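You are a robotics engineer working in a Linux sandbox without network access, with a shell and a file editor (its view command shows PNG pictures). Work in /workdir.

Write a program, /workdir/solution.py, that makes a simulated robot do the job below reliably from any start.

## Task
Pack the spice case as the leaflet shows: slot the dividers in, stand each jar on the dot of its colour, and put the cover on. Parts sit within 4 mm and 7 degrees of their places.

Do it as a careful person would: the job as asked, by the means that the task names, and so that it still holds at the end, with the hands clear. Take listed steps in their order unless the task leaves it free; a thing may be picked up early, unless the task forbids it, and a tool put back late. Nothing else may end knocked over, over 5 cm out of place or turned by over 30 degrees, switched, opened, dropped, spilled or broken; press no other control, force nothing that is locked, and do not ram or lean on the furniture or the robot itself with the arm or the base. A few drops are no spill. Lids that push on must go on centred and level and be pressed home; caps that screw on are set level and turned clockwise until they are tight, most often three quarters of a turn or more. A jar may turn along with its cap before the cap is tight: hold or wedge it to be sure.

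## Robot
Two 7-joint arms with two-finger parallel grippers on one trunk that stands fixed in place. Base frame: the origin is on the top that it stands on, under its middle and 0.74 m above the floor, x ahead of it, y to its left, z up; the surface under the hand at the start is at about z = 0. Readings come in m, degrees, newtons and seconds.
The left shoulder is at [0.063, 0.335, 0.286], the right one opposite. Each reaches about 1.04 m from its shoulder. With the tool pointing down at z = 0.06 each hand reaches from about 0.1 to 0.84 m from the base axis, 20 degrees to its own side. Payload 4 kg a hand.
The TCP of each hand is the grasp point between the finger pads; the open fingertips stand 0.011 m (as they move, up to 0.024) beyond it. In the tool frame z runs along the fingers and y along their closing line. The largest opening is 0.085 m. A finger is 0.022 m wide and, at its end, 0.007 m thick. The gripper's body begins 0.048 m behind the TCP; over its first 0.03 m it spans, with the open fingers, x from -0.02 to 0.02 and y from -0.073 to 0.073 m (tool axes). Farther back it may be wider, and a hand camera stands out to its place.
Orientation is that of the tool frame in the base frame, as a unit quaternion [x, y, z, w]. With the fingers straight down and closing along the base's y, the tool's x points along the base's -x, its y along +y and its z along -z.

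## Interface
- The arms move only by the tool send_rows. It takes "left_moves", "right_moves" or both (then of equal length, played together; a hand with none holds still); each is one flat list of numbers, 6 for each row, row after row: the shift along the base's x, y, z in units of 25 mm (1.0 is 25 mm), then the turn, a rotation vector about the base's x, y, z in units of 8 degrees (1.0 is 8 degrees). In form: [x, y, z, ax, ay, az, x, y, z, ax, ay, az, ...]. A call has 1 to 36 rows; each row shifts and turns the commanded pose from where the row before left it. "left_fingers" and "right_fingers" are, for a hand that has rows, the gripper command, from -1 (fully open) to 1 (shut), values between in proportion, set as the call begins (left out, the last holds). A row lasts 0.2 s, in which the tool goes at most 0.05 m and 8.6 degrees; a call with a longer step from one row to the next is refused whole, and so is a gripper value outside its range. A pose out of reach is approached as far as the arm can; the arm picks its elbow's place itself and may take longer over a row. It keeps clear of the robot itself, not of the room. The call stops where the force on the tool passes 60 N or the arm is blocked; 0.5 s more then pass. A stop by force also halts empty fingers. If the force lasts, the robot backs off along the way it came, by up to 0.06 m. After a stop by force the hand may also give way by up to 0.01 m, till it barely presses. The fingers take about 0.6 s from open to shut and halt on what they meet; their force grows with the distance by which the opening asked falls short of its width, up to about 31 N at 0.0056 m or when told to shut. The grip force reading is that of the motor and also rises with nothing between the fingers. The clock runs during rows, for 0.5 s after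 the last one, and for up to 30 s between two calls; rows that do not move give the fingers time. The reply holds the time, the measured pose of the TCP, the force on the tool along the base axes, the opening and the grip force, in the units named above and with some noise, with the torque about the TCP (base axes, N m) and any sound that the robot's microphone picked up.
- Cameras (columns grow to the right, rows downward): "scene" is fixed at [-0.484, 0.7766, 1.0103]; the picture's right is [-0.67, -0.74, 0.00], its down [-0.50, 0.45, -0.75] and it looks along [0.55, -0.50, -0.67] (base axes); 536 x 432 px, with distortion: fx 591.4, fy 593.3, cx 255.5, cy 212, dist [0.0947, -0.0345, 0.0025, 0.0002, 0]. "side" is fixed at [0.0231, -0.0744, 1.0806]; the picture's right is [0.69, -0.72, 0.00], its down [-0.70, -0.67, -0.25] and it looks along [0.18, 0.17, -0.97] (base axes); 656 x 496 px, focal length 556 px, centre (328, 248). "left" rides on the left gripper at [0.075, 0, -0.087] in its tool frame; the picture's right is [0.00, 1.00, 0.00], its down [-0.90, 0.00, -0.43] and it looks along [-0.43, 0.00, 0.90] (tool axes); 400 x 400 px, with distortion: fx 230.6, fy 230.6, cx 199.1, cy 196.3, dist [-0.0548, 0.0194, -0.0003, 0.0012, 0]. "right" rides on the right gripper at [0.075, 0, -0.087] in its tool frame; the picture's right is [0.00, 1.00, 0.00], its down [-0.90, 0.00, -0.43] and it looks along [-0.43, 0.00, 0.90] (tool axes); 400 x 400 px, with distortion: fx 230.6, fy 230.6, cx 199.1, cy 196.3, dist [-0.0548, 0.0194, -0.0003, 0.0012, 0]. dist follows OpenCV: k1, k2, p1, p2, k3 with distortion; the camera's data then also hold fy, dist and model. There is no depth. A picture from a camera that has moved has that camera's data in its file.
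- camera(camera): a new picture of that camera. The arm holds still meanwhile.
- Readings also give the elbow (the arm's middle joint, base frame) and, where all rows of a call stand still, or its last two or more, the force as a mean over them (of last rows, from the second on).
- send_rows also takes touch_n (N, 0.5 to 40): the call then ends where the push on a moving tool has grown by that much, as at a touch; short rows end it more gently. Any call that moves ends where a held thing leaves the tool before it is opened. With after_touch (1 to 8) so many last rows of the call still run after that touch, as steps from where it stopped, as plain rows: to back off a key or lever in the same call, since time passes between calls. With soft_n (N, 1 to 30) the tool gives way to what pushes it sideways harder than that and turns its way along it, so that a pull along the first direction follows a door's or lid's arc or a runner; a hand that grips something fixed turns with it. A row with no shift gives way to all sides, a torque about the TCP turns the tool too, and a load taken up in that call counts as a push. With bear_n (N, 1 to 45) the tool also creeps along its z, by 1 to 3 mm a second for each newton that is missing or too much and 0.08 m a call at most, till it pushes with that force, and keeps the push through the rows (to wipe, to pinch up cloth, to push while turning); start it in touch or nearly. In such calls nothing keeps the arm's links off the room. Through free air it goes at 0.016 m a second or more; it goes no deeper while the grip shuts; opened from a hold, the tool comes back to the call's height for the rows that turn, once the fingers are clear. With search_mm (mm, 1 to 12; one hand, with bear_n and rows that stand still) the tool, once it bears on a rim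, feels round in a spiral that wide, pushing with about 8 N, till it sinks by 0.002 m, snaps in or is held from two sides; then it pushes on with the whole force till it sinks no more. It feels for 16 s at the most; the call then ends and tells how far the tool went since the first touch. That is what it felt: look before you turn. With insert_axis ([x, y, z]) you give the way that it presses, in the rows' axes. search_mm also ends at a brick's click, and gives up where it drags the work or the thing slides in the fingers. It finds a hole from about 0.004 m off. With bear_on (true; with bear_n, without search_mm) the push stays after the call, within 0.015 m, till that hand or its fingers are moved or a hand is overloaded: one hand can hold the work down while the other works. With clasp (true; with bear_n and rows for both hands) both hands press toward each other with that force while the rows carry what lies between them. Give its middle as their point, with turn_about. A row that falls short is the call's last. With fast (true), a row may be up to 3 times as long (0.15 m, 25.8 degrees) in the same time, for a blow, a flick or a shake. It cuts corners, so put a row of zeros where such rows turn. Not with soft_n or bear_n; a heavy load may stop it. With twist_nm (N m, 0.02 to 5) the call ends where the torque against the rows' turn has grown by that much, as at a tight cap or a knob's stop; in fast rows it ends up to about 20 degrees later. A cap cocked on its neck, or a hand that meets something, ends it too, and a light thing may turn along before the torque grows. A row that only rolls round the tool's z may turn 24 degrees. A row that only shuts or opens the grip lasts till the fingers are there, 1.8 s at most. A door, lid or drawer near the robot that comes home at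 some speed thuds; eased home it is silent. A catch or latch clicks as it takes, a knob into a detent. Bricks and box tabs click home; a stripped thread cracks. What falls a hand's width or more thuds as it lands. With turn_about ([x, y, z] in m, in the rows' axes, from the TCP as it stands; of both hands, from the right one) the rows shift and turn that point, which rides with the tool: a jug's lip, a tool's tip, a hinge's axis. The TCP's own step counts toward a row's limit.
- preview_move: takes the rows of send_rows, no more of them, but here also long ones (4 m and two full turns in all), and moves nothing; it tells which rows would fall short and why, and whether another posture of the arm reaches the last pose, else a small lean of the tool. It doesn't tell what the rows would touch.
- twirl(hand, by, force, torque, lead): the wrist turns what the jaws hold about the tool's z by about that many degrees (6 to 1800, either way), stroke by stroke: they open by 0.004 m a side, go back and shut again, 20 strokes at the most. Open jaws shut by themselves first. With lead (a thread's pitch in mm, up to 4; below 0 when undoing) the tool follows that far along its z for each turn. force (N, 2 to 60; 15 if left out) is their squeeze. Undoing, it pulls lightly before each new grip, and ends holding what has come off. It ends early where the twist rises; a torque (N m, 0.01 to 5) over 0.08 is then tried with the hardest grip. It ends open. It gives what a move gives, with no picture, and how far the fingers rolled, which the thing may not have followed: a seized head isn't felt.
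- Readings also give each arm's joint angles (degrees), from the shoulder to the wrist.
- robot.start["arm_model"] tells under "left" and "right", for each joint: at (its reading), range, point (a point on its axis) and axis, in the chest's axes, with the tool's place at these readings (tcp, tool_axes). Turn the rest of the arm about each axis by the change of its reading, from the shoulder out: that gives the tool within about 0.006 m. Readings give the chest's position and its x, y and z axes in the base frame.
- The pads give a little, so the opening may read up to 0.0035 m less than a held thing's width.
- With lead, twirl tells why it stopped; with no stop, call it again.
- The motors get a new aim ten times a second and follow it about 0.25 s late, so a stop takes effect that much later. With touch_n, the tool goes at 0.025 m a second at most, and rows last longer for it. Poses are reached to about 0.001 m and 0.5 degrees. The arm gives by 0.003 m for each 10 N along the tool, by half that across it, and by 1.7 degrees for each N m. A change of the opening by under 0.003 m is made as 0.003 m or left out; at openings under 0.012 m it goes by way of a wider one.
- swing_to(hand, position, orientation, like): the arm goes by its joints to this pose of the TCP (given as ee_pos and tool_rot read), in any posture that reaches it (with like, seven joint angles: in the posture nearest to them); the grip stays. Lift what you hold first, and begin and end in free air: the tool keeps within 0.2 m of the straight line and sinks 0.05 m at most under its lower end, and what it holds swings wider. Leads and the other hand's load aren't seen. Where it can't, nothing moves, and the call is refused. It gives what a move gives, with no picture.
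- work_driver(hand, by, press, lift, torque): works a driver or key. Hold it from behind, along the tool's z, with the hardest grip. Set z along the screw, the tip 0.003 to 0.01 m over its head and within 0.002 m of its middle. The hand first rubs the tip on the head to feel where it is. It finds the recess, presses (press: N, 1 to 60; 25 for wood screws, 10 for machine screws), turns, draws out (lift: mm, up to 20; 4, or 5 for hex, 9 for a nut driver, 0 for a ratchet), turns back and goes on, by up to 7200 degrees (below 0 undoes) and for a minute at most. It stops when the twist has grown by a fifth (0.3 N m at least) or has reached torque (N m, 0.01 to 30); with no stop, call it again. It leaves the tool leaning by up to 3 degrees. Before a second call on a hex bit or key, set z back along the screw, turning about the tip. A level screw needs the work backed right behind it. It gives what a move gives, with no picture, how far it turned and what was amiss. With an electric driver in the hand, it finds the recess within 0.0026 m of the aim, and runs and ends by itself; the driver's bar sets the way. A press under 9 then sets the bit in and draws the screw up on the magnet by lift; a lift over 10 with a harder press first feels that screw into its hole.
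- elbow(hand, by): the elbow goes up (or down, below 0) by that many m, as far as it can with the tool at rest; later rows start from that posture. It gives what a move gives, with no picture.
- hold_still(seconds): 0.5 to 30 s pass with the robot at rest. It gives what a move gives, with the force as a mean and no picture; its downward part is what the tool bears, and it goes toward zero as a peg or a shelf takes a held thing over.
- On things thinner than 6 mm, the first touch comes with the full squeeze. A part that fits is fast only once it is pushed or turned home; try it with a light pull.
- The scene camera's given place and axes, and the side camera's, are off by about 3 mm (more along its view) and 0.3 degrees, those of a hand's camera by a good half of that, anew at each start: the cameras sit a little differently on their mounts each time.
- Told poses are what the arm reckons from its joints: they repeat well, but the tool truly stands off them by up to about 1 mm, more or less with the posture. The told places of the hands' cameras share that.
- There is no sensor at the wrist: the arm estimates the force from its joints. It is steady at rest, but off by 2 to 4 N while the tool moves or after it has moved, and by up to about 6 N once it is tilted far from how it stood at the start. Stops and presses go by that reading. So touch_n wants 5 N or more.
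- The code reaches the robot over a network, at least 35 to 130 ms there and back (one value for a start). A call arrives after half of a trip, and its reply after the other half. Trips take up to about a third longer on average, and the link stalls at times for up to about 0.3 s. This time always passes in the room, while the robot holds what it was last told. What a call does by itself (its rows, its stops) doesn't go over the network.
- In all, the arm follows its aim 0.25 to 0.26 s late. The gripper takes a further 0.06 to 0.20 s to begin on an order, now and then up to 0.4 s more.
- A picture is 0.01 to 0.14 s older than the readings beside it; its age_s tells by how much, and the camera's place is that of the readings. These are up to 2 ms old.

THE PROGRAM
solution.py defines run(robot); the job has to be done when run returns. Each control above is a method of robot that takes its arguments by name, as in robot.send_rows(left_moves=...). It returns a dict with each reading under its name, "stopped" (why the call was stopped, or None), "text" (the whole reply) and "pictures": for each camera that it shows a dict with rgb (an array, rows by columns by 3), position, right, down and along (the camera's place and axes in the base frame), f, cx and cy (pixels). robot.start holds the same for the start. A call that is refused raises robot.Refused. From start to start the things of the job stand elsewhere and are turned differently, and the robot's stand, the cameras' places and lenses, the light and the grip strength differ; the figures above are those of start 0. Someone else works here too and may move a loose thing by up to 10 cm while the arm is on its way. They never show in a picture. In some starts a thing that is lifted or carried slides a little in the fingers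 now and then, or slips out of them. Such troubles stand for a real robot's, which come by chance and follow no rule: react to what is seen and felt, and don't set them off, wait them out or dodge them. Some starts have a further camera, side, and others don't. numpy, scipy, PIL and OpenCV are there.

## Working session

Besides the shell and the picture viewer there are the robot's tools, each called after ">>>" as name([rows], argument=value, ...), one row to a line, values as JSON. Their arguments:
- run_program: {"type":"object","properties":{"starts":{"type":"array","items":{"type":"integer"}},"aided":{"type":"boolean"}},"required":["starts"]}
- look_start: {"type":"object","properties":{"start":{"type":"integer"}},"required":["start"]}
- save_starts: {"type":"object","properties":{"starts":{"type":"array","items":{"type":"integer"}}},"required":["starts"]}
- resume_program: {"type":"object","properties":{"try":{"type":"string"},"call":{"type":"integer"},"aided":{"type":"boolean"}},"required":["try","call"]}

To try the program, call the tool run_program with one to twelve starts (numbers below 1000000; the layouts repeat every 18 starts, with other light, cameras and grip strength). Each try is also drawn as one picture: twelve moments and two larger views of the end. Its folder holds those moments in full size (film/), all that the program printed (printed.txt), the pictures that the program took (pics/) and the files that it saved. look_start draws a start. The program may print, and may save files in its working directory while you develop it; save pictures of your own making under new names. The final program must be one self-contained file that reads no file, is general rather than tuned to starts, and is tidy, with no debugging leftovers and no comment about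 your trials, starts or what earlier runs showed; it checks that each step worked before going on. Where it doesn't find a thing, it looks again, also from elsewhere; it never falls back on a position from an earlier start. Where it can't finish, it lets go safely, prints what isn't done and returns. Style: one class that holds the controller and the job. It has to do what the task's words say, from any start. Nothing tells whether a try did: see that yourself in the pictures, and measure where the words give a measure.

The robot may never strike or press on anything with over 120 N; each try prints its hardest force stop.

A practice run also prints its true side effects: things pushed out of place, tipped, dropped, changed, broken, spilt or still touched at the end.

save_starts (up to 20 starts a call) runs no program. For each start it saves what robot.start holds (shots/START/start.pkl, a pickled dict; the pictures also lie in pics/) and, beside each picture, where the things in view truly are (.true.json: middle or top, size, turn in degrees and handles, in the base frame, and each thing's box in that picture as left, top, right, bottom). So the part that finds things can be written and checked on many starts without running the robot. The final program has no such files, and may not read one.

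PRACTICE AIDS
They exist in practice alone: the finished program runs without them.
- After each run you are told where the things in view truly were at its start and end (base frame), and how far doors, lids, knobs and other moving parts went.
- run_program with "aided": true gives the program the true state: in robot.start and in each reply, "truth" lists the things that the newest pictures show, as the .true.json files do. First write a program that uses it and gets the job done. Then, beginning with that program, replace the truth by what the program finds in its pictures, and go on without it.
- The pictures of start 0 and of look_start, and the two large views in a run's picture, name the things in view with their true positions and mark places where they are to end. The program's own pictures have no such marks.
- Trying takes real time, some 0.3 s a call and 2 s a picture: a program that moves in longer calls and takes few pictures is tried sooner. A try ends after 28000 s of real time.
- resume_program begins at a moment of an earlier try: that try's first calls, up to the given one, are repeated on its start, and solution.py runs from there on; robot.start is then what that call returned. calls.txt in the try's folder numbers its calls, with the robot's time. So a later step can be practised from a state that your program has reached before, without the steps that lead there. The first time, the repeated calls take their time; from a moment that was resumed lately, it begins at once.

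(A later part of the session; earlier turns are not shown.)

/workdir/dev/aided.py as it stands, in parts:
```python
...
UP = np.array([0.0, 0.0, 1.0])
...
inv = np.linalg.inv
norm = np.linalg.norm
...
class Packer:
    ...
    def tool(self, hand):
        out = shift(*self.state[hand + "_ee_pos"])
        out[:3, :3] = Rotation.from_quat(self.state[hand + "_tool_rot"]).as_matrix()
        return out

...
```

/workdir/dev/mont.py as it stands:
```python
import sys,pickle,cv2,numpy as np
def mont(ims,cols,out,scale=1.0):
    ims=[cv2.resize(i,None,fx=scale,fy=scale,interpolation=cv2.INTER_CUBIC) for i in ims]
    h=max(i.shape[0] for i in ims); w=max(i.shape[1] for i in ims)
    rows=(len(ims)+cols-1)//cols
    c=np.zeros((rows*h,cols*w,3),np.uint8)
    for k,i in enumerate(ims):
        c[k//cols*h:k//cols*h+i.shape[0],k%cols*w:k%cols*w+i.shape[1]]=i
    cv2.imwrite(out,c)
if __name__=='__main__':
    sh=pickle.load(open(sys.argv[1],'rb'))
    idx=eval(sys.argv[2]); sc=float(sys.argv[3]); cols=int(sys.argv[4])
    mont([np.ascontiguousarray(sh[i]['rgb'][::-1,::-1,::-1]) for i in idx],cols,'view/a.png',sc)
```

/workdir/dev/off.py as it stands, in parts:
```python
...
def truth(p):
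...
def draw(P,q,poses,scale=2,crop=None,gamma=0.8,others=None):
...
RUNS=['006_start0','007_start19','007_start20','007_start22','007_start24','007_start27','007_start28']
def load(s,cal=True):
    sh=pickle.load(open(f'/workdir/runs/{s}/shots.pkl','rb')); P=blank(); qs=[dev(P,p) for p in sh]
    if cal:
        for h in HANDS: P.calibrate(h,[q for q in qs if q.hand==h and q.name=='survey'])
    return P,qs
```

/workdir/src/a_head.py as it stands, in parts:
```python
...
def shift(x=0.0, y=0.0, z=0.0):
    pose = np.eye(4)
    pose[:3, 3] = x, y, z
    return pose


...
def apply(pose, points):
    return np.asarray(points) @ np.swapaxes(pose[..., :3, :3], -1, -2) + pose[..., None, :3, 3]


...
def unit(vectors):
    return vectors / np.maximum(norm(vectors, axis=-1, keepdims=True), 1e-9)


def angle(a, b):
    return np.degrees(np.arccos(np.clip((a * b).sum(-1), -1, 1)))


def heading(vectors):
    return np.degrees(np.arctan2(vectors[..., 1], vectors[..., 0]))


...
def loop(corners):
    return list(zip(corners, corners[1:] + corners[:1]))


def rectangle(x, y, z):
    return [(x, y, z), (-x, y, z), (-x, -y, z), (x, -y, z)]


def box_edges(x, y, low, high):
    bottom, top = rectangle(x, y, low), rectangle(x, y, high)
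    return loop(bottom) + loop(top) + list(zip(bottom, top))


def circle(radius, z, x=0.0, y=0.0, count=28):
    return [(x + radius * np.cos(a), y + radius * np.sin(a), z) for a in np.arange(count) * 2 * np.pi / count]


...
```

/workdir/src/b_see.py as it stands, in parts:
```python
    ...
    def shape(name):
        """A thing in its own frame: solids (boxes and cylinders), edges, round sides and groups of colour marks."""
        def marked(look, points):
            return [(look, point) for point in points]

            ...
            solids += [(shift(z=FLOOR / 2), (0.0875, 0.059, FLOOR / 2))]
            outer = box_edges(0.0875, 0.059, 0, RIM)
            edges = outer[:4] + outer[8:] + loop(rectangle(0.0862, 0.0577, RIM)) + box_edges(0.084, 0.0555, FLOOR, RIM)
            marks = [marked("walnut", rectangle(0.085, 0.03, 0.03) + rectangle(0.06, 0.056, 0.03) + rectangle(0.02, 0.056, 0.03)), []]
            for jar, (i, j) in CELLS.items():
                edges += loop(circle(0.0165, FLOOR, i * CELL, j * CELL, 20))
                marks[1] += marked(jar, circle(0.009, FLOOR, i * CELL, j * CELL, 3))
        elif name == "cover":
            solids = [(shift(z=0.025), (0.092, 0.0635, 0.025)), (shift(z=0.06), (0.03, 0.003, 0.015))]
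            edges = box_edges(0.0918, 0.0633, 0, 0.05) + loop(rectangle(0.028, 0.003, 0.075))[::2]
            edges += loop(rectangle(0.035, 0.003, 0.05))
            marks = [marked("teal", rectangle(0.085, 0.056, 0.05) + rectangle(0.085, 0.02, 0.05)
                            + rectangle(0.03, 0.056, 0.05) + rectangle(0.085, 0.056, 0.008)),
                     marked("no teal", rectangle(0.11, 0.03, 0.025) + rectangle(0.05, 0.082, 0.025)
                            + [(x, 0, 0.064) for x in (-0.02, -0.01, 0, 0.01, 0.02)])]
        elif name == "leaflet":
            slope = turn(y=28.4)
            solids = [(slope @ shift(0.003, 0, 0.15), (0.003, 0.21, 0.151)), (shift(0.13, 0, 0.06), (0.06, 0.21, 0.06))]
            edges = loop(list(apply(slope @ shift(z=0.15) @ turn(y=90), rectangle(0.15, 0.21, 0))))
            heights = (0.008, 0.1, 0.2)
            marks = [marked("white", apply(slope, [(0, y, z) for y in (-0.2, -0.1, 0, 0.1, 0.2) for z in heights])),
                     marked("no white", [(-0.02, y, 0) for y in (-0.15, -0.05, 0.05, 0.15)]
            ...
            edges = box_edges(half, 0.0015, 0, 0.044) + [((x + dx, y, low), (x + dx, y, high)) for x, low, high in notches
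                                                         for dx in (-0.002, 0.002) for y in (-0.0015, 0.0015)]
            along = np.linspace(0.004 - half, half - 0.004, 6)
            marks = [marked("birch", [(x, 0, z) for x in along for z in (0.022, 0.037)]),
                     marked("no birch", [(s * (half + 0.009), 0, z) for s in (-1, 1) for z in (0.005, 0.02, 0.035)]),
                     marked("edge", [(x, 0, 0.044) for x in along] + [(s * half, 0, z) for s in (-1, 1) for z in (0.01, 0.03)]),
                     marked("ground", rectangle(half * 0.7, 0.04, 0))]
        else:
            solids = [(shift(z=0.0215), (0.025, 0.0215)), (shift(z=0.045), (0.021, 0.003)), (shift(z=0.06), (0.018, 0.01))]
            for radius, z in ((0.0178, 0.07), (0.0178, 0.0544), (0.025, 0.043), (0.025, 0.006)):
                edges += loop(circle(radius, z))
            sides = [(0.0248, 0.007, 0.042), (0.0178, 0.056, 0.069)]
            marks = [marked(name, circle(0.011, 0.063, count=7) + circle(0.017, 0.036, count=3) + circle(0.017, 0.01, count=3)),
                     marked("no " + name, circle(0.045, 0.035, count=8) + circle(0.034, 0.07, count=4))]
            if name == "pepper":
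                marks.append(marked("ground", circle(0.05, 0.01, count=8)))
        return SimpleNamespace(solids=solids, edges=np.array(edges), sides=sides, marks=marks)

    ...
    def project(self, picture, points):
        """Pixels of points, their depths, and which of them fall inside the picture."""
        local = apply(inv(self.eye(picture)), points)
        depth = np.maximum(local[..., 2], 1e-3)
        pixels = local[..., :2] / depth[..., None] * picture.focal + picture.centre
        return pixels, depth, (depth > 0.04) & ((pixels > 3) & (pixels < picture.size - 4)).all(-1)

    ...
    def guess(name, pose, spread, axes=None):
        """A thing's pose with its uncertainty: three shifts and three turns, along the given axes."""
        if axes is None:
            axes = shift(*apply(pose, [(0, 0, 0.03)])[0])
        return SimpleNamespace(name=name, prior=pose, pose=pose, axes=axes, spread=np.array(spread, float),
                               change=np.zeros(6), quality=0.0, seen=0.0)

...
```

```bash
cd /workdir/dev; time python t9.py 007_start19 007_start27 2>&1 | tail -30
```

```text
007_start19
  long di rel [-0.4  0.7 -0.4] case [1.3 0.2] tilt 0 +0.4 yaw +0.4 slide [-0.9  0.6  0.4  0.4] q 0.74/216 0.70/732 c 0.63 0.2s
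  first c rel [ 0.  -0.2 -0.9] case [0.6 0.9] tilt 0 +0.7 yaw +0.0 slide [-0.4  0.  -0.4 -0.1] q 0.79/170 0.72/1011 c 0.39 0.2s
  second  rel [0.1 0.  0.3] case [0.3 0.7] tilt 0 +0.2 yaw -0.2 slide [-0.1  0.3  0.3 -0.1] q 0.78/127 0.67/847 c 0.33 0.2s
  mint    rel [-2.   1.4 -0. ] case [ 1.  -1.2] tilt 0 +0.1 yaw +0.0 slide [0.9 0.4 0.1 0.2] q 0.83/115 0.65/314 c 0.62 0.1s
  paprika rel [-1.8  0.8  0.3] case [ 0.4 -0.7] tilt 0 +0.4 yaw +0.0 slide [ 1.5 -0.4 -0.  -0.3] q 0.75/120 0.67/492 c 0.55 0.1s
  turmeri rel [-0.9  0.3 -0.2] case [ 0.3 -0.4] tilt 0 +0.3 yaw +0.0 slide [ 1.3 -0.4  0.3 -0.4] q 0.75/121 0.63/341 c 0.56 0.1s
  pepper  rel [-164.7 -390.4   71.9] case [ 0.4 -0.1] tilt 0 +0.8 yaw +0.0 slide [-2.2  2.6  0.1 -1.1] q 0.25/149 0.56/658 c 0.32 0.1s
  salt    rel [-1.8  0.1 -0.3] case [ 0.6 -0.6] tilt 0 +0.5 yaw +0.0 slide [ 1.7 -0.6  0.1 -0.1] q 0.76/121 0.59/652 c 0.56 0.1s
  cover   rel [-0.1 -0.1 -2.4] case [ 0.  -0.5] tilt 0 +0.4 yaw -0.1 slide [-0.4  2.3 -0.1 -0.1] q 0.77/339 0.59/225 c 0.59 0.2s
007_start27
  long di rel [ 0.1 -0.3 -0.6] case [0.2 0. ] tilt 1 -0.1 yaw +0.1 slide [-0.3  0.2  0.8 -0.1] q 0.77/224 0.70/743 c 0.48 0.2s
  first c rel [1.9 0.3 0.4] case [-0.2  0.4] tilt 0 +1.5 yaw -0.4 slide [-1.7  0.5 -0.2 -1.6] q 0.68/61 0.63/523 c 0.10 0.1s
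  second  rel [-0.3 -0.5 -0.4] case [-0.1  0.5] tilt 0 +0.3 yaw -0.2 slide [-0.5 -0.3  0.1 -0.1] q 0.78/126 0.67/990 c 0.54 0.2s
  mint    rel [-1.5  0.3 -0.5] case [ 0.6 -1. ] tilt 0 +0.6 yaw +0.0 slide [ 0.8  0.2  0.4 -0.1] q 0.75/113 0.69/660 c 0.40 0.1s
  paprika rel [-1.2  0.7 -0.6] case [ 0.6 -1.1] tilt 0 +0.6 yaw +0.0 slide [0.8 0.2 0.6 0. ] q 0.73/114 0.71/483 c 0.46 0.1s
  turmeri rel [-1.4  0.7 -0.3] case [ 0.8 -0.5] tilt 0 +0.2 yaw +0.0 slide [ 1.   0.1  0.2 -0.2] q 0.73/115 0.70/298 c 0.43 0.1s
  pepper  rel [-3.2  0.3  0.4] case [0.8 0.5] tilt 0 +0.3 yaw +0.0 slide [ 2.2 -1.1 -0.2 -0.3] q 0.74/121 0.63/617 c 0.55 0.1s
  cover   rel [-0.   0.3 -2.3] case [0.7 0.6] tilt 0 +0.6 yaw -0.2 slide [-0.5  2.5  0.5 -0.1] q 0.61/335 0.61/208 c 0.62 0.2s
real	0m6.711s
user	0m9.610s
sys	0m0.432s
```

```bash
cd /workdir/dev; cat > t10.py <<'EOF'
from off import *
ims=[]
for s in ['007_start19','007_start27']:
    P,qs=load(s)
    for q in qs:
        kind,_,n=q.name.partition(' ')
        if kind=='hover' and n in ('turmeric','salt','pepper') and len(ims)<6:
            T,tl=truth(q.raw)
            held=q.tool@q.raw['held'][q.hand][1]
            if norm(T[n][:3,3]-held[:3,3])>0.02: continue
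            gh=P.guess(n,held,(.003,.0003,.004,2,4,.3),q.tool@shift(z=.015)); P.fit([gh],[q],{})
            print(n,(inv(q.tool)@gh.pose)[:3,3]*1000,(inv(q.tool)@T[n])[:3,3]*1000, (inv(q.tool)@held)[:3,3]*1000, angle(q.tool[:3,2],-UP))
            ims.append(draw(P,q,{n:gh.pose},4,(apply(gh.pose,[(0,0,.04)])[0],80),0.6))
mont(ims,3,'/workdir/view/a.png',0.8)
EOF
python t10.py
```

```text
turmeric [13.91  0.31 75.61] [13.28  0.55 75.58] [13.    0.99 75.96] 11.76744148169314
salt [14.32 -0.14 75.52] [13.28  0.35 75.49] [12.76 -0.37 76.1 ] 12.089713932008367
turmeric [ 0.79 -0.28 75.85] [ 0.3  -0.48 75.5 ] [ 0.02 -0.19 75.8 ] 0.2776910853586159
pepper [23.18  0.33 73.94] [21.07 -0.6  75.09] [21.3   0.12 74.93] 19.70193095864857
```

View /workdir/view/a.png

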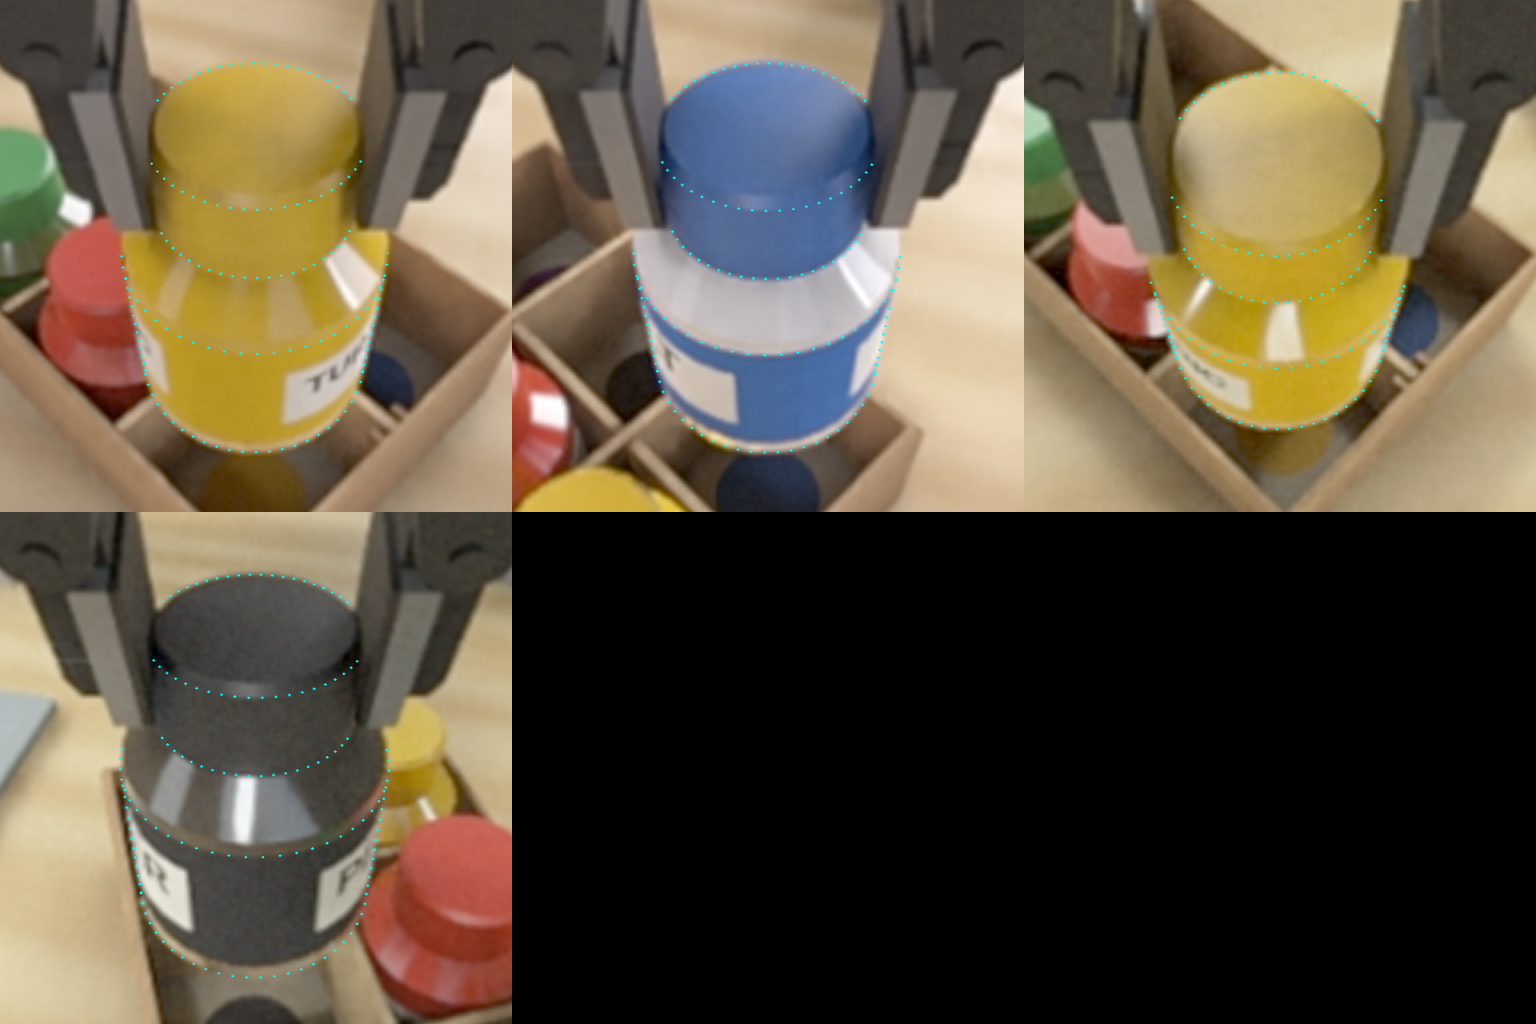

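```bash
cd /workdir/dev; cat > t11.py <<'EOF'
from off import *
# profile of edge strength along the near meridian of held jars, in px offset from model rings
rows={}; lab={}
rings={'captop near':(0.0178,0.07,0),'captop far':(0.0178,0.07,180),'capbot':(0.0178,0.0544,0),'labtop':(0.025,0.043,0),'bottom':(0.025,0.006,0)}
for s in RUNS:
    P,qs=load(s)
    for q in qs:
        kind,_,n=q.name.partition(' ')
        if kind in('hover','grip') and n in CELLS:
            T,tl=truth(q.raw)
            held=q.tool@q.raw['held'][q.hand][1]
            if n not in T or norm(T[n][:3,3]-held[:3,3])>0.0015 or tl[n]>1: continue
            pose=held.copy(); pose[:3,3]=(held[:3,3]+T[n][:3,3])/2
            eye=P.eye(q)[:3,3]; h=heading(apply(inv(pose),[eye])[0])
            for k,(r,z,a0) in rings.items():
                prof=0
                offs=np.arange(-4,4.01,0.1)
                for a in np.radians(h+a0+np.arange(-24,25,4)):
                    p=apply(pose,[(r*np.cos(a),r*np.sin(a),z)])[0]; t=pose[:3,:3]@[-np.sin(a),np.cos(a),0]
                    nrm=unit(np.cross(t,p-eye)); nrm*=np.sign(nrm@pose[:3,2])
                    px=P.project(q,p+offs[:,None]*1e-3*nrm)[0].astype(np.float32)[None]
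                    v=cv2.remap(q.tone,px,None,cv2.INTER_CUBIC)[0]
                    prof=prof+norm(v[2:]-v[:-2],axis=-1)
                lean=angle(q.tool[:3,2],-UP)*np.sign(q.tool[2,0])
                rows.setdefault(k,[]).append((list(CELLS).index(n),lean,prof/prof.max()))
ims=[]
for k,v in rows.items():
    v.sort(key=lambda r:(r[0],r[1]))
    im=cv2.resize((np.array([r[2] for r in v])*255).astype(np.uint8),None,fx=4,fy=12,interpolation=cv2.INTER_NEAREST); im=cv2.cvtColor(im,cv2.COLOR_GRAY2BGR)
    for o in range(-3,4): cv2.line(im,(158+40*o,0),(158+40*o,im.shape[0]),(0,0,255) if o==0 else (255,100,0),1)
    for i,r in enumerate(v): cv2.putText(im,'%s %d'%(list(CELLS)[r[0]][:3],r[1]),(0,12*i+10),0,0.35,(0,255,0))
    cv2.putText(im,k,(200,12),0,0.45,(0,255,255)); ims.append(im)
cv2.imwrite('/workdir/view/a.png',np.hstack(ims))
EOF
python t11.py
```

```text
(no output)
```

View /workdir/view/a.png

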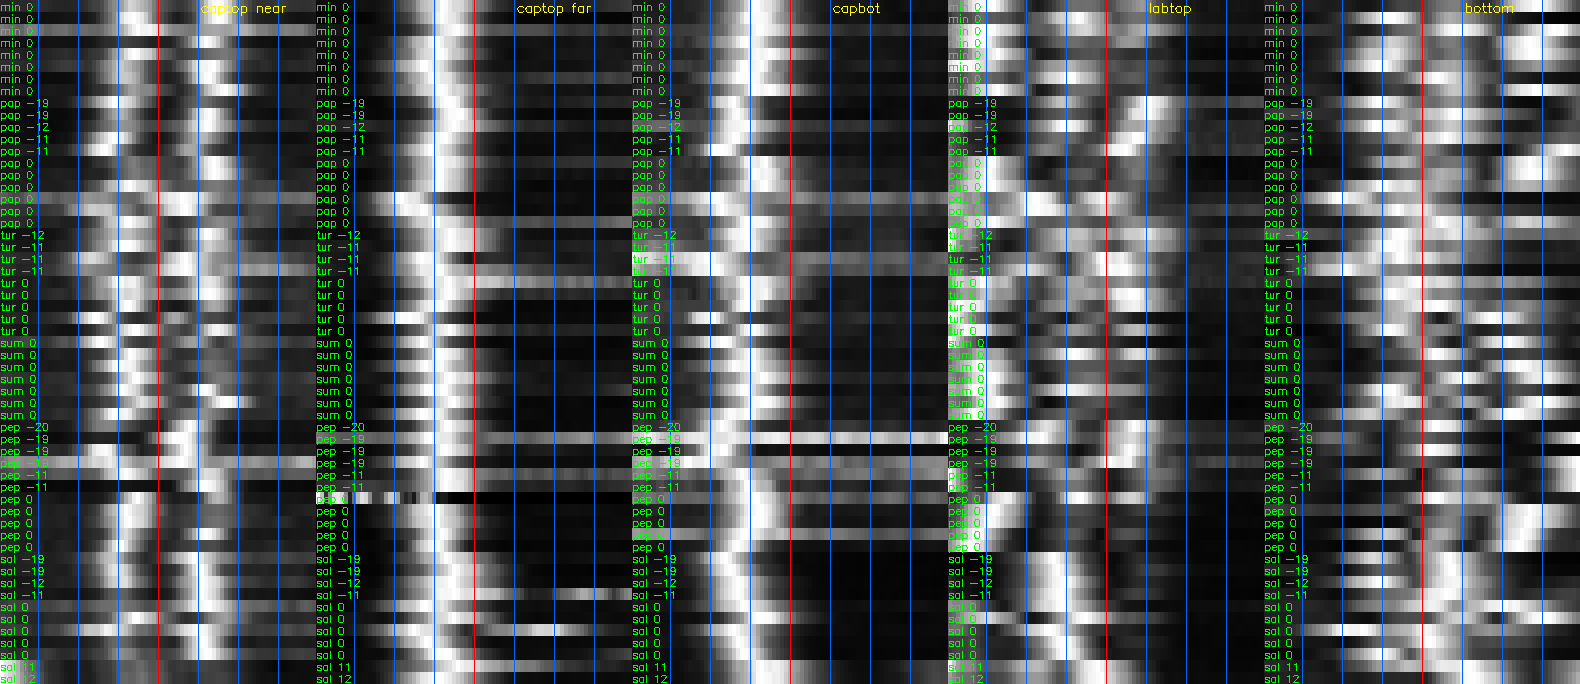

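```bash
cd /workdir; python - <<'EOF'
import re
s=open('src/b_see.py').read()
old=s[s.index("            solids = [(shift(z=0.0215), (0.025, 0.0215))"):s.index("            marks = [marked(name, circle(0.011")]
new='''            solids = [(shift(z=0.0235), (0.025, 0.021)), (shift(z=0.046), (0.021, 0.0025)), (shift(z=0.06), (0.018, 0.01))]
            rings = [(0.01645, 0.07), (0.018, 0.0687), (0.018, 0.0528)] + [(0.025, z) for z in (0.0444, 0.041, 0.0075, 0.003)]
            for radius, z in rings:
                edges += loop(circle(radius, z))
            sides = [(0.025, 0.004, 0.044), (0.018, 0.054, 0.068)]
'''
s=s.replace(old,new); open('src/b_see.py','w').write(s)
EOF
cd dev; python t9.py 2>&1 | grep -v -e long -e first -e second | cut -c1-150
cat > t12.py <<'EOF'
from off import *
ims=[]
for s in ['007_start19','007_start20']:
    P,qs=load(s)
    for q in qs:
        kind,_,n=q.name.partition(' ')
        if n=='cover' and kind in('pre','hover','observe'):
            T,tl=truth(q.raw)
            ims.append(draw(P,q,{n:T[n]},3,(apply(T[n],[(0,0,.04)])[0],140),0.5))
mont(ims,3,'/workdir/view/a.png',0.62)
EOF
python t12.py
```

```text
006_start0
  mint    rel [-0.5 -0.5  0.1] case [0.6 0.3] tilt 0 +0.4 yaw +0.0 slide [-0.2 -0.1 -0.2  0.1] q 0.70/186 0.65/738 c 0.51 0.2s
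  paprika rel [-1.2 -0.2  0.8] case [0.7 0.2] tilt 0 +0.2 yaw +0.0 slide [ 0.1 -0.3  0.2  0.1] q 0.64/188 0.65/717 c 0.58 0.2s
  turmeri rel [4.3 1.3 0.4] case [0.8 0.4] tilt 14 -8.8 yaw +0.0 slide [-3.7 -0.2  0.9 -5.1] q 0.43/186 0.71/564 c 0.47 0.2s
  sumac   rel [-1.3  0.   0.5] case [0.6 0.1] tilt 0 +0.3 yaw +0.0 slide [ 0.2 -0.2 -0.1  0.1] q 0.72/189 0.51/758 c 0.56 0.2s
  pepper  rel [ 0.2 -0.2 -0.1] case [-0.1 -0.2] tilt 0 +0.3 yaw +0.0 slide [ 0.1 -0.3  0.3 -0. ] q 0.66/188 0.52/586 c 0.48 0.2s
  salt    rel [-3.  -1.1  2.7] case [2.4 0.9] tilt 1 +0.4 yaw +0.0 slide [ 1.4 -3.   0.4 -1.1] q 0.66/174 0.37/374 c 0.60 0.1s
007_start19
  mint    rel [-1.3  1.4  0.8] case [ 1.  -1.2] tilt 0 +0.2 yaw +0.0 slide [ 0.3 -0.4  0.1  0.1] q 0.76/187 0.65/314 c 0.62 0.1s
  paprika rel [-0.8  0.7  0.8] case [ 0.5 -0.6] tilt 0 +0.3 yaw +0.0 slide [ 0.3 -0.6 -0.  -0.2] q 0.79/194 0.67/534 c 0.46 0.2s
  turmeri rel [0.1 0.2 0.2] case [ 0.3 -0.3] tilt 0 +0.3 yaw +0.0 slide [ 0.1 -0.6  0.2 -0.1] q 0.73/194 0.65/382 c 0.56 0.1s
  pepper  rel [-168.5 -390.4   73.2] case [ 0.5 -0.1] tilt 0 +2.7 yaw +0.0 slide [ 2.3 -0.8  0.3 -3. ] q 0.27/232 0.55/790 c 0.30 0.2s
  salt    rel [-0.8 -0.1  0.1] case [ 0.7 -0.4] tilt 0 +0.4 yaw +0.0 slide [ 0.5 -0.7  0.3 -0.1] q 0.76/194 0.59/763 c 0.58 0.2s
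  cover   rel [-0.   0.1 -2.3] case [-0.  -0.7] tilt 0 +0.4 yaw -0.1 slide [-0.4  2.2 -0.1 -0.1] q 0.76/339 0.59/270 c 0.59 0.2s
007_start20
  paprika rel [-0.6 -0.8  0.1] case [-0.6  1.2] tilt 0 +0.5 yaw +0.0 slide [ 1.2 -0.6  0.2  0.3] q 0.66/185 0.63/418 c 0.59 0.1s
  turmeri rel [-1.1 -0.5  0.7] case [-0.2  0.8] tilt 1 -0.3 yaw +0.0 slide [ 1.2 -1.  -0.6 -0.1] q 0.71/193 0.59/477 c 0.50 0.1s
  sumac   rel [-0.9 -0.6  0.8] case [-0.2  1.2] tilt 1 -0.7 yaw +0.0 slide [ 1.5 -0.7  0.1 -0.1] q 0.67/187 0.60/891 c 0.59 0.2s
  pepper  rel [-1.2  0.1  0.4] case [0.  1.1] tilt 0 +0.5 yaw +0.0 slide [ 0.9 -0.4 -0.1  0.1] q 0.74/191 0.61/869 c 0.42 0.2s
  salt    rel [-1.5 -0.3  0.4] case [0.1 1.1] tilt 1 -0.3 yaw +0.0 slide [ 0.3 -0.7  0.1  0.2] q 0.75/185 0.63/842 c 0.48 0.2s
  cover   rel [ 1.1 -0.7 -2.6] case [-0.3  0.5] tilt 0 +0.3 yaw +0.5 slide [-0.2  9.3 -0.1 -0.2] q 0.75/335 0.54/169 c 0.64 0.2s
007_start22
  paprika rel [-0.5 -0.7 -0.1] case [0.5 0.5] tilt 0 +0.1 yaw +0.0 slide [-0.  -0.4 -0.   0.1] q 0.80/194 0.75/533 c 0.57 0.1s
  turmeri rel [-0.7 -0.9  1.2] case [0.1 0.4] tilt 0 +0.5 yaw +0.0 slide [ 0.  -0.7  0.4  0.1] q 0.76/183 0.71/312 c 0.64 0.1s
  sumac   rel [-1.  -0.2  0. ] case [0.8 0.4] tilt 0 +0.3 yaw +0.0 slide [ 0.4 -0.9  0.1 -0.1] q 0.74/187 0.66/958 c 0.56 0.2s
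  pepper  rel [-0.7  0.1  0.9] case [0.4 0. ] tilt 0 +0.2 yaw +0.0 slide [ 0.6 -0.7  0.  -0. ] q 0.76/186 0.65/939 c 0.49 0.2s
  salt    rel [-0.5 -0.3 -0.1] case [0.3 0. ] tilt 0 +0.2 yaw +0.0 slide [ 0.2 -0.6 -0.  -0.2] q 0.77/194 0.63/914 c 0.55 0.2s
  cover   rel [-0.   0.8 -0.2] case [ 1.5 -1. ] tilt 6 -0.8 yaw +0.2 slide [ 2.2  0.2 -0.7 -5. ] q 0.70/362 0.66/259 c 0.48 0.3s
007_start24
  sumac   rel [-0.4  0.9  0.3] case [ 0.9 -0.5] tilt 0 +0.3 yaw +0.0 slide [-0.2 -0.3  0.2 -0. ] q 0.73/186 0.66/743 c 0.51 0.2s
  salt    rel [-1.2  0.5  0.1] case [ 0.8 -0.1] tilt 4 -0.6 yaw +0.0 slide [ 3.5  0.2 -0.2 -3.6] q 0.72/189 0.65/753 c 0.61 0.2s
  cover   rel [-0.3  1.5 -1.8] case [ 0.7 -1.1] tilt 4 -0.3 yaw +0.2 slide [ 1.4  1.3 -0.1 -3.5] q 0.78/338 0.63/220 c 0.60 0.2s
007_start27
  mint    rel [-0.8  0.3  0.1] case [ 0.6 -1. ] tilt 0 +0.6 yaw +0.0 slide [ 0.1 -0.4  0.4 -0.1] q 0.73/182 0.69/663 c 0.41 0.2s
  paprika rel [-0.6  0.7  0.3] case [ 0.5 -1.1] tilt 0 +0.4 yaw +0.0 slide [ 0.3 -0.7  0.3 -0. ] q 0.73/188 0.71/501 c 0.46 0.1s
  turmeri rel [-1.   0.7  0.7] case [ 0.9 -0.5] tilt 0 +0.2 yaw +0.0 slide [ 0.5 -1.   0.2 -0.2] q 0.68/188 0.68/316 c 0.43 0.1s
  pepper  rel [-1.6  0.3  0.5] case [0.7 0.5] tilt 0 +0.3 yaw +0.0 slide [ 0.6 -0.6 -0.1 -0. ] q 0.77/191 0.63/713 c 0.55 0.2s
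  cover   rel [-0.1  0.3 -2.3] case [0.7 0.6] tilt 0 +0.5 yaw -0.2 slide [-0.5  2.5  0.5 -0.1] q 0.61/337 0.63/224 c 0.62 0.2s
007_start28
  mint    rel [-1.   0.4 -0.2] case [0.8 0.3] tilt 0 +0.6 yaw +0.0 slide [-0.2 -0.4 -0.1  0.1] q 0.72/182 0.72/464 c 0.56 0.1s
  paprika rel [-0.5  0.4  0.4] case [-0.4 -0.3] tilt 1 +0.3 yaw +0.0 slide [ 1.9  2.5 -0.  -1.2] q 0.75/194 0.73/613 c 0.64 0.2s
  turmeri rel [-0.2 -0.3  0.8] case [-0.1 -0.3] tilt 0 +0.5 yaw +0.0 slide [ 1.5 -0.5  0.3 -0. ] q 0.72/187 0.74/411 c 0.60 0.1s
  sumac   rel [-0.6 -0.3  1.5] case [-0.6 -0.5] tilt 2 -0.4 yaw +0.0 slide [ 0.6  4.3 -0.1  1.4] q 0.79/188 0.66/749 c 0.59 0.2s
  pepper  rel [-0.5  1.   0.1] case [ 0.6 -0.8] tilt 0 +0.5 yaw +0.0 slide [-0.2 -0.2  0.4  0.1] q 0.74/188 0.62/607 c 0.48 0.2s
  salt    rel [-0.2  0.3  1.2] case [-0.5  0.1] tilt 0 +0.1 yaw +0.0 slide [ 0.6 -0.8 -0.1 -0.1] q 0.77/188 0.64/341 c 0.54 0.2s
  cover   rel [ 0.2 -2.3 -2.4] case [0.5 2.4] tilt 0 +0.2 yaw +0.3 slide [-0.7  2.2 -0.2  0. ] q 0.72/332 0.56/263 c 0.49 0.3s
```

View /workdir/view/a.png

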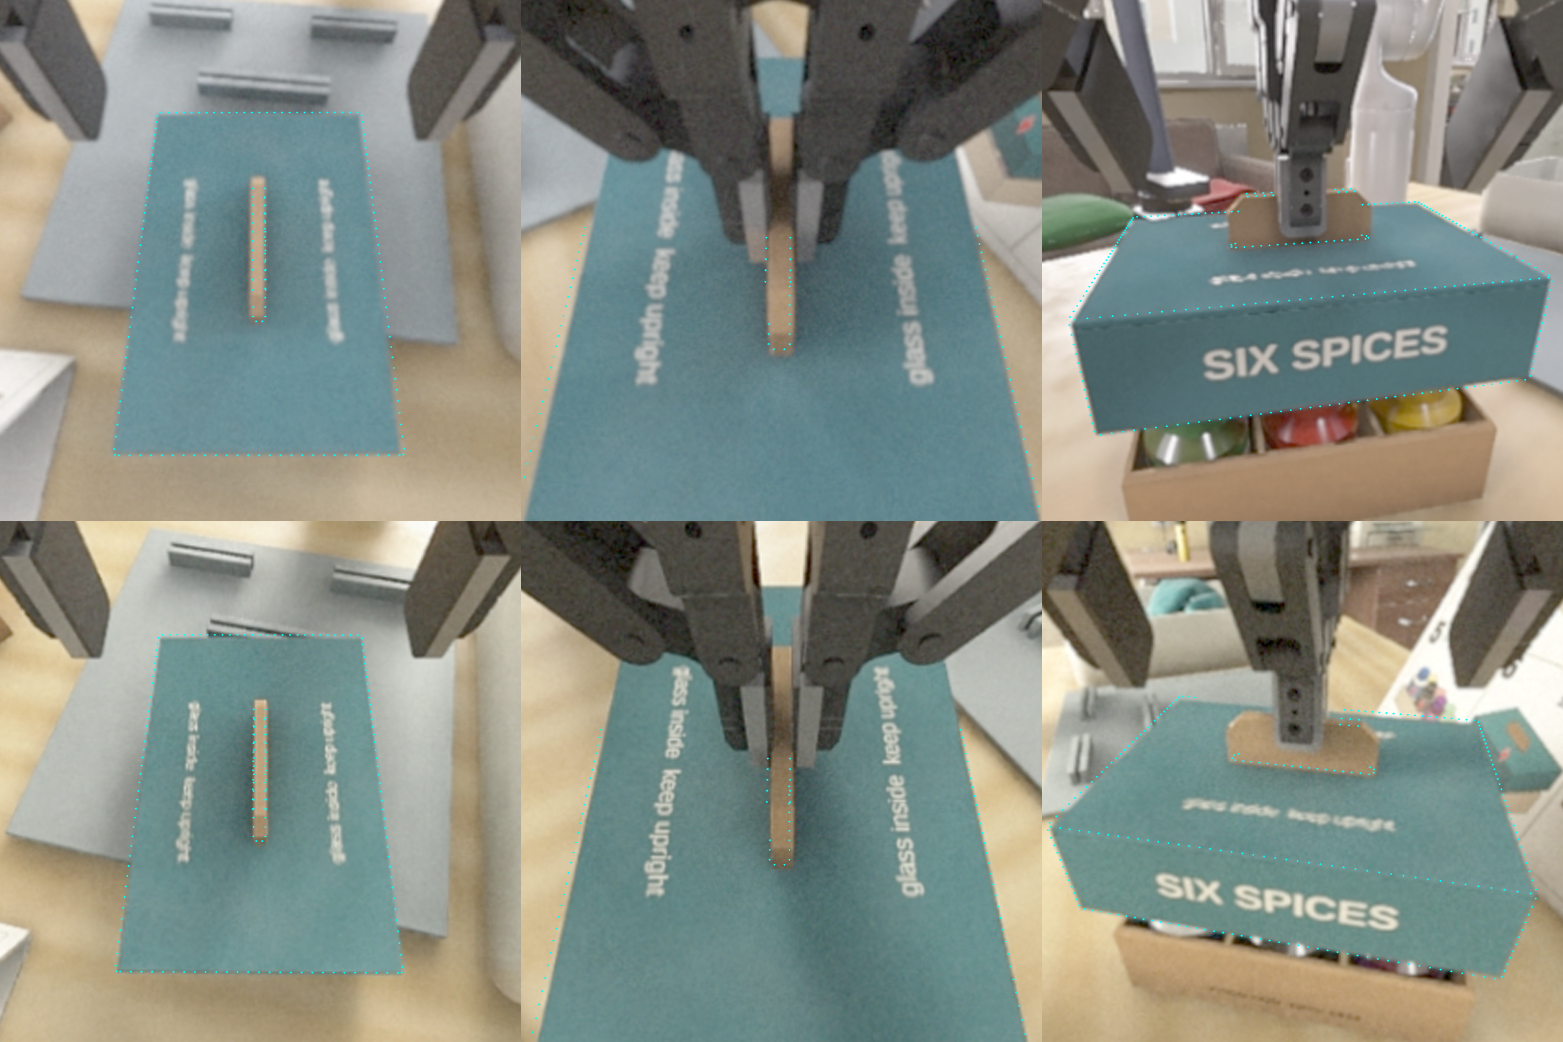

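```bash
cd /workdir; python - <<'EOF'
s=open('src/b_see.py').read()
old=s[s.index("            solids = [(shift(z=0.025), (0.092, 0.0635, 0.025))"):s.index('                     marked("no teal"')]
new='''            solids = [(shift(z=0.0238), (0.092, 0.0635, 0.0238)), (shift(z=0.06), (0.03, 0.003, 0.014))]
            edges = box_edges(0.0918, 0.0633, 0, 0.0476) + loop(rectangle(0.028, 0.003, 0.074))[::2]
            edges += loop(rectangle(0.035, 0.003, 0.0476))
            marks = [marked("teal", rectangle(0.085, 0.056, 0.047) + rectangle(0.085, 0.02, 0.047)
                            + rectangle(0.03, 0.056, 0.047) + rectangle(0.085, 0.056, 0.008)),
'''
s=s.replace(old,new); open('src/b_see.py','w').write(s)
EOF
cd dev; python t9.py 2>&1 | grep -e cover | cut -c1-150
cat > t13.py <<'EOF'
from off import *
ims=[]
P,qs=load('007_start22')
for q in qs:
    if q.name in ('calib','observe long divider','after long divider','observe cross divider 2','after cross divider 2'):
        T,tl=truth(q.raw)
        ims.append(draw(P,q,{},4,(apply(T['case'],[(0,0,.03)])[0],110),0.5))
mont(ims[:2]+ims[-4:],3,'/workdir/view/a.png',0.6)
EOF
python t13.py
```

```text
  cover   rel [ 0.  -0.8  0. ] case [-0.1  0.3] tilt 0 +0.5 yaw -0.0 slide [-0.4 -0.1  0.1 -0.1] q 0.75/339 0.59/280 c 0.58 0.2s
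  cover   rel [ 1.3 -0.2 -0.3] case [-0.5  0. ] tilt 0 +0.3 yaw +0.5 slide [-0.3  7.  -0.1 -0. ] q 0.81/334 0.54/178 c 0.63 0.2s
  cover   rel [-0.4 -0.8  1.5] case [ 1.6 -0.8] tilt 6 -0.8 yaw +0.5 slide [ 2.4 -1.4  0.8 -5. ] q 0.71/365 0.66/259 c 0.50 0.3s
  cover   rel [0.1 0.5 0.5] case [ 0.2 -0.2] tilt 4 -0.5 yaw +0.2 slide [ 1.5 -1.   0.  -3.4] q 0.76/339 0.63/224 c 0.60 0.2s
  cover   rel [-0.5 -0.1  0.5] case [1.2 0.8] tilt 0 +0.5 yaw -0.2 slide [-0.5 -0.3  0.5 -0.1] q 0.70/338 0.63/238 c 0.62 0.2s
  cover   rel [0.2 0.1 0.7] case [-0.8  0.2] tilt 0 +0.6 yaw -0.0 slide [ 0.5 -0.9 -0.6  0.3] q 0.66/331 0.59/271 c 0.50 0.3s
```

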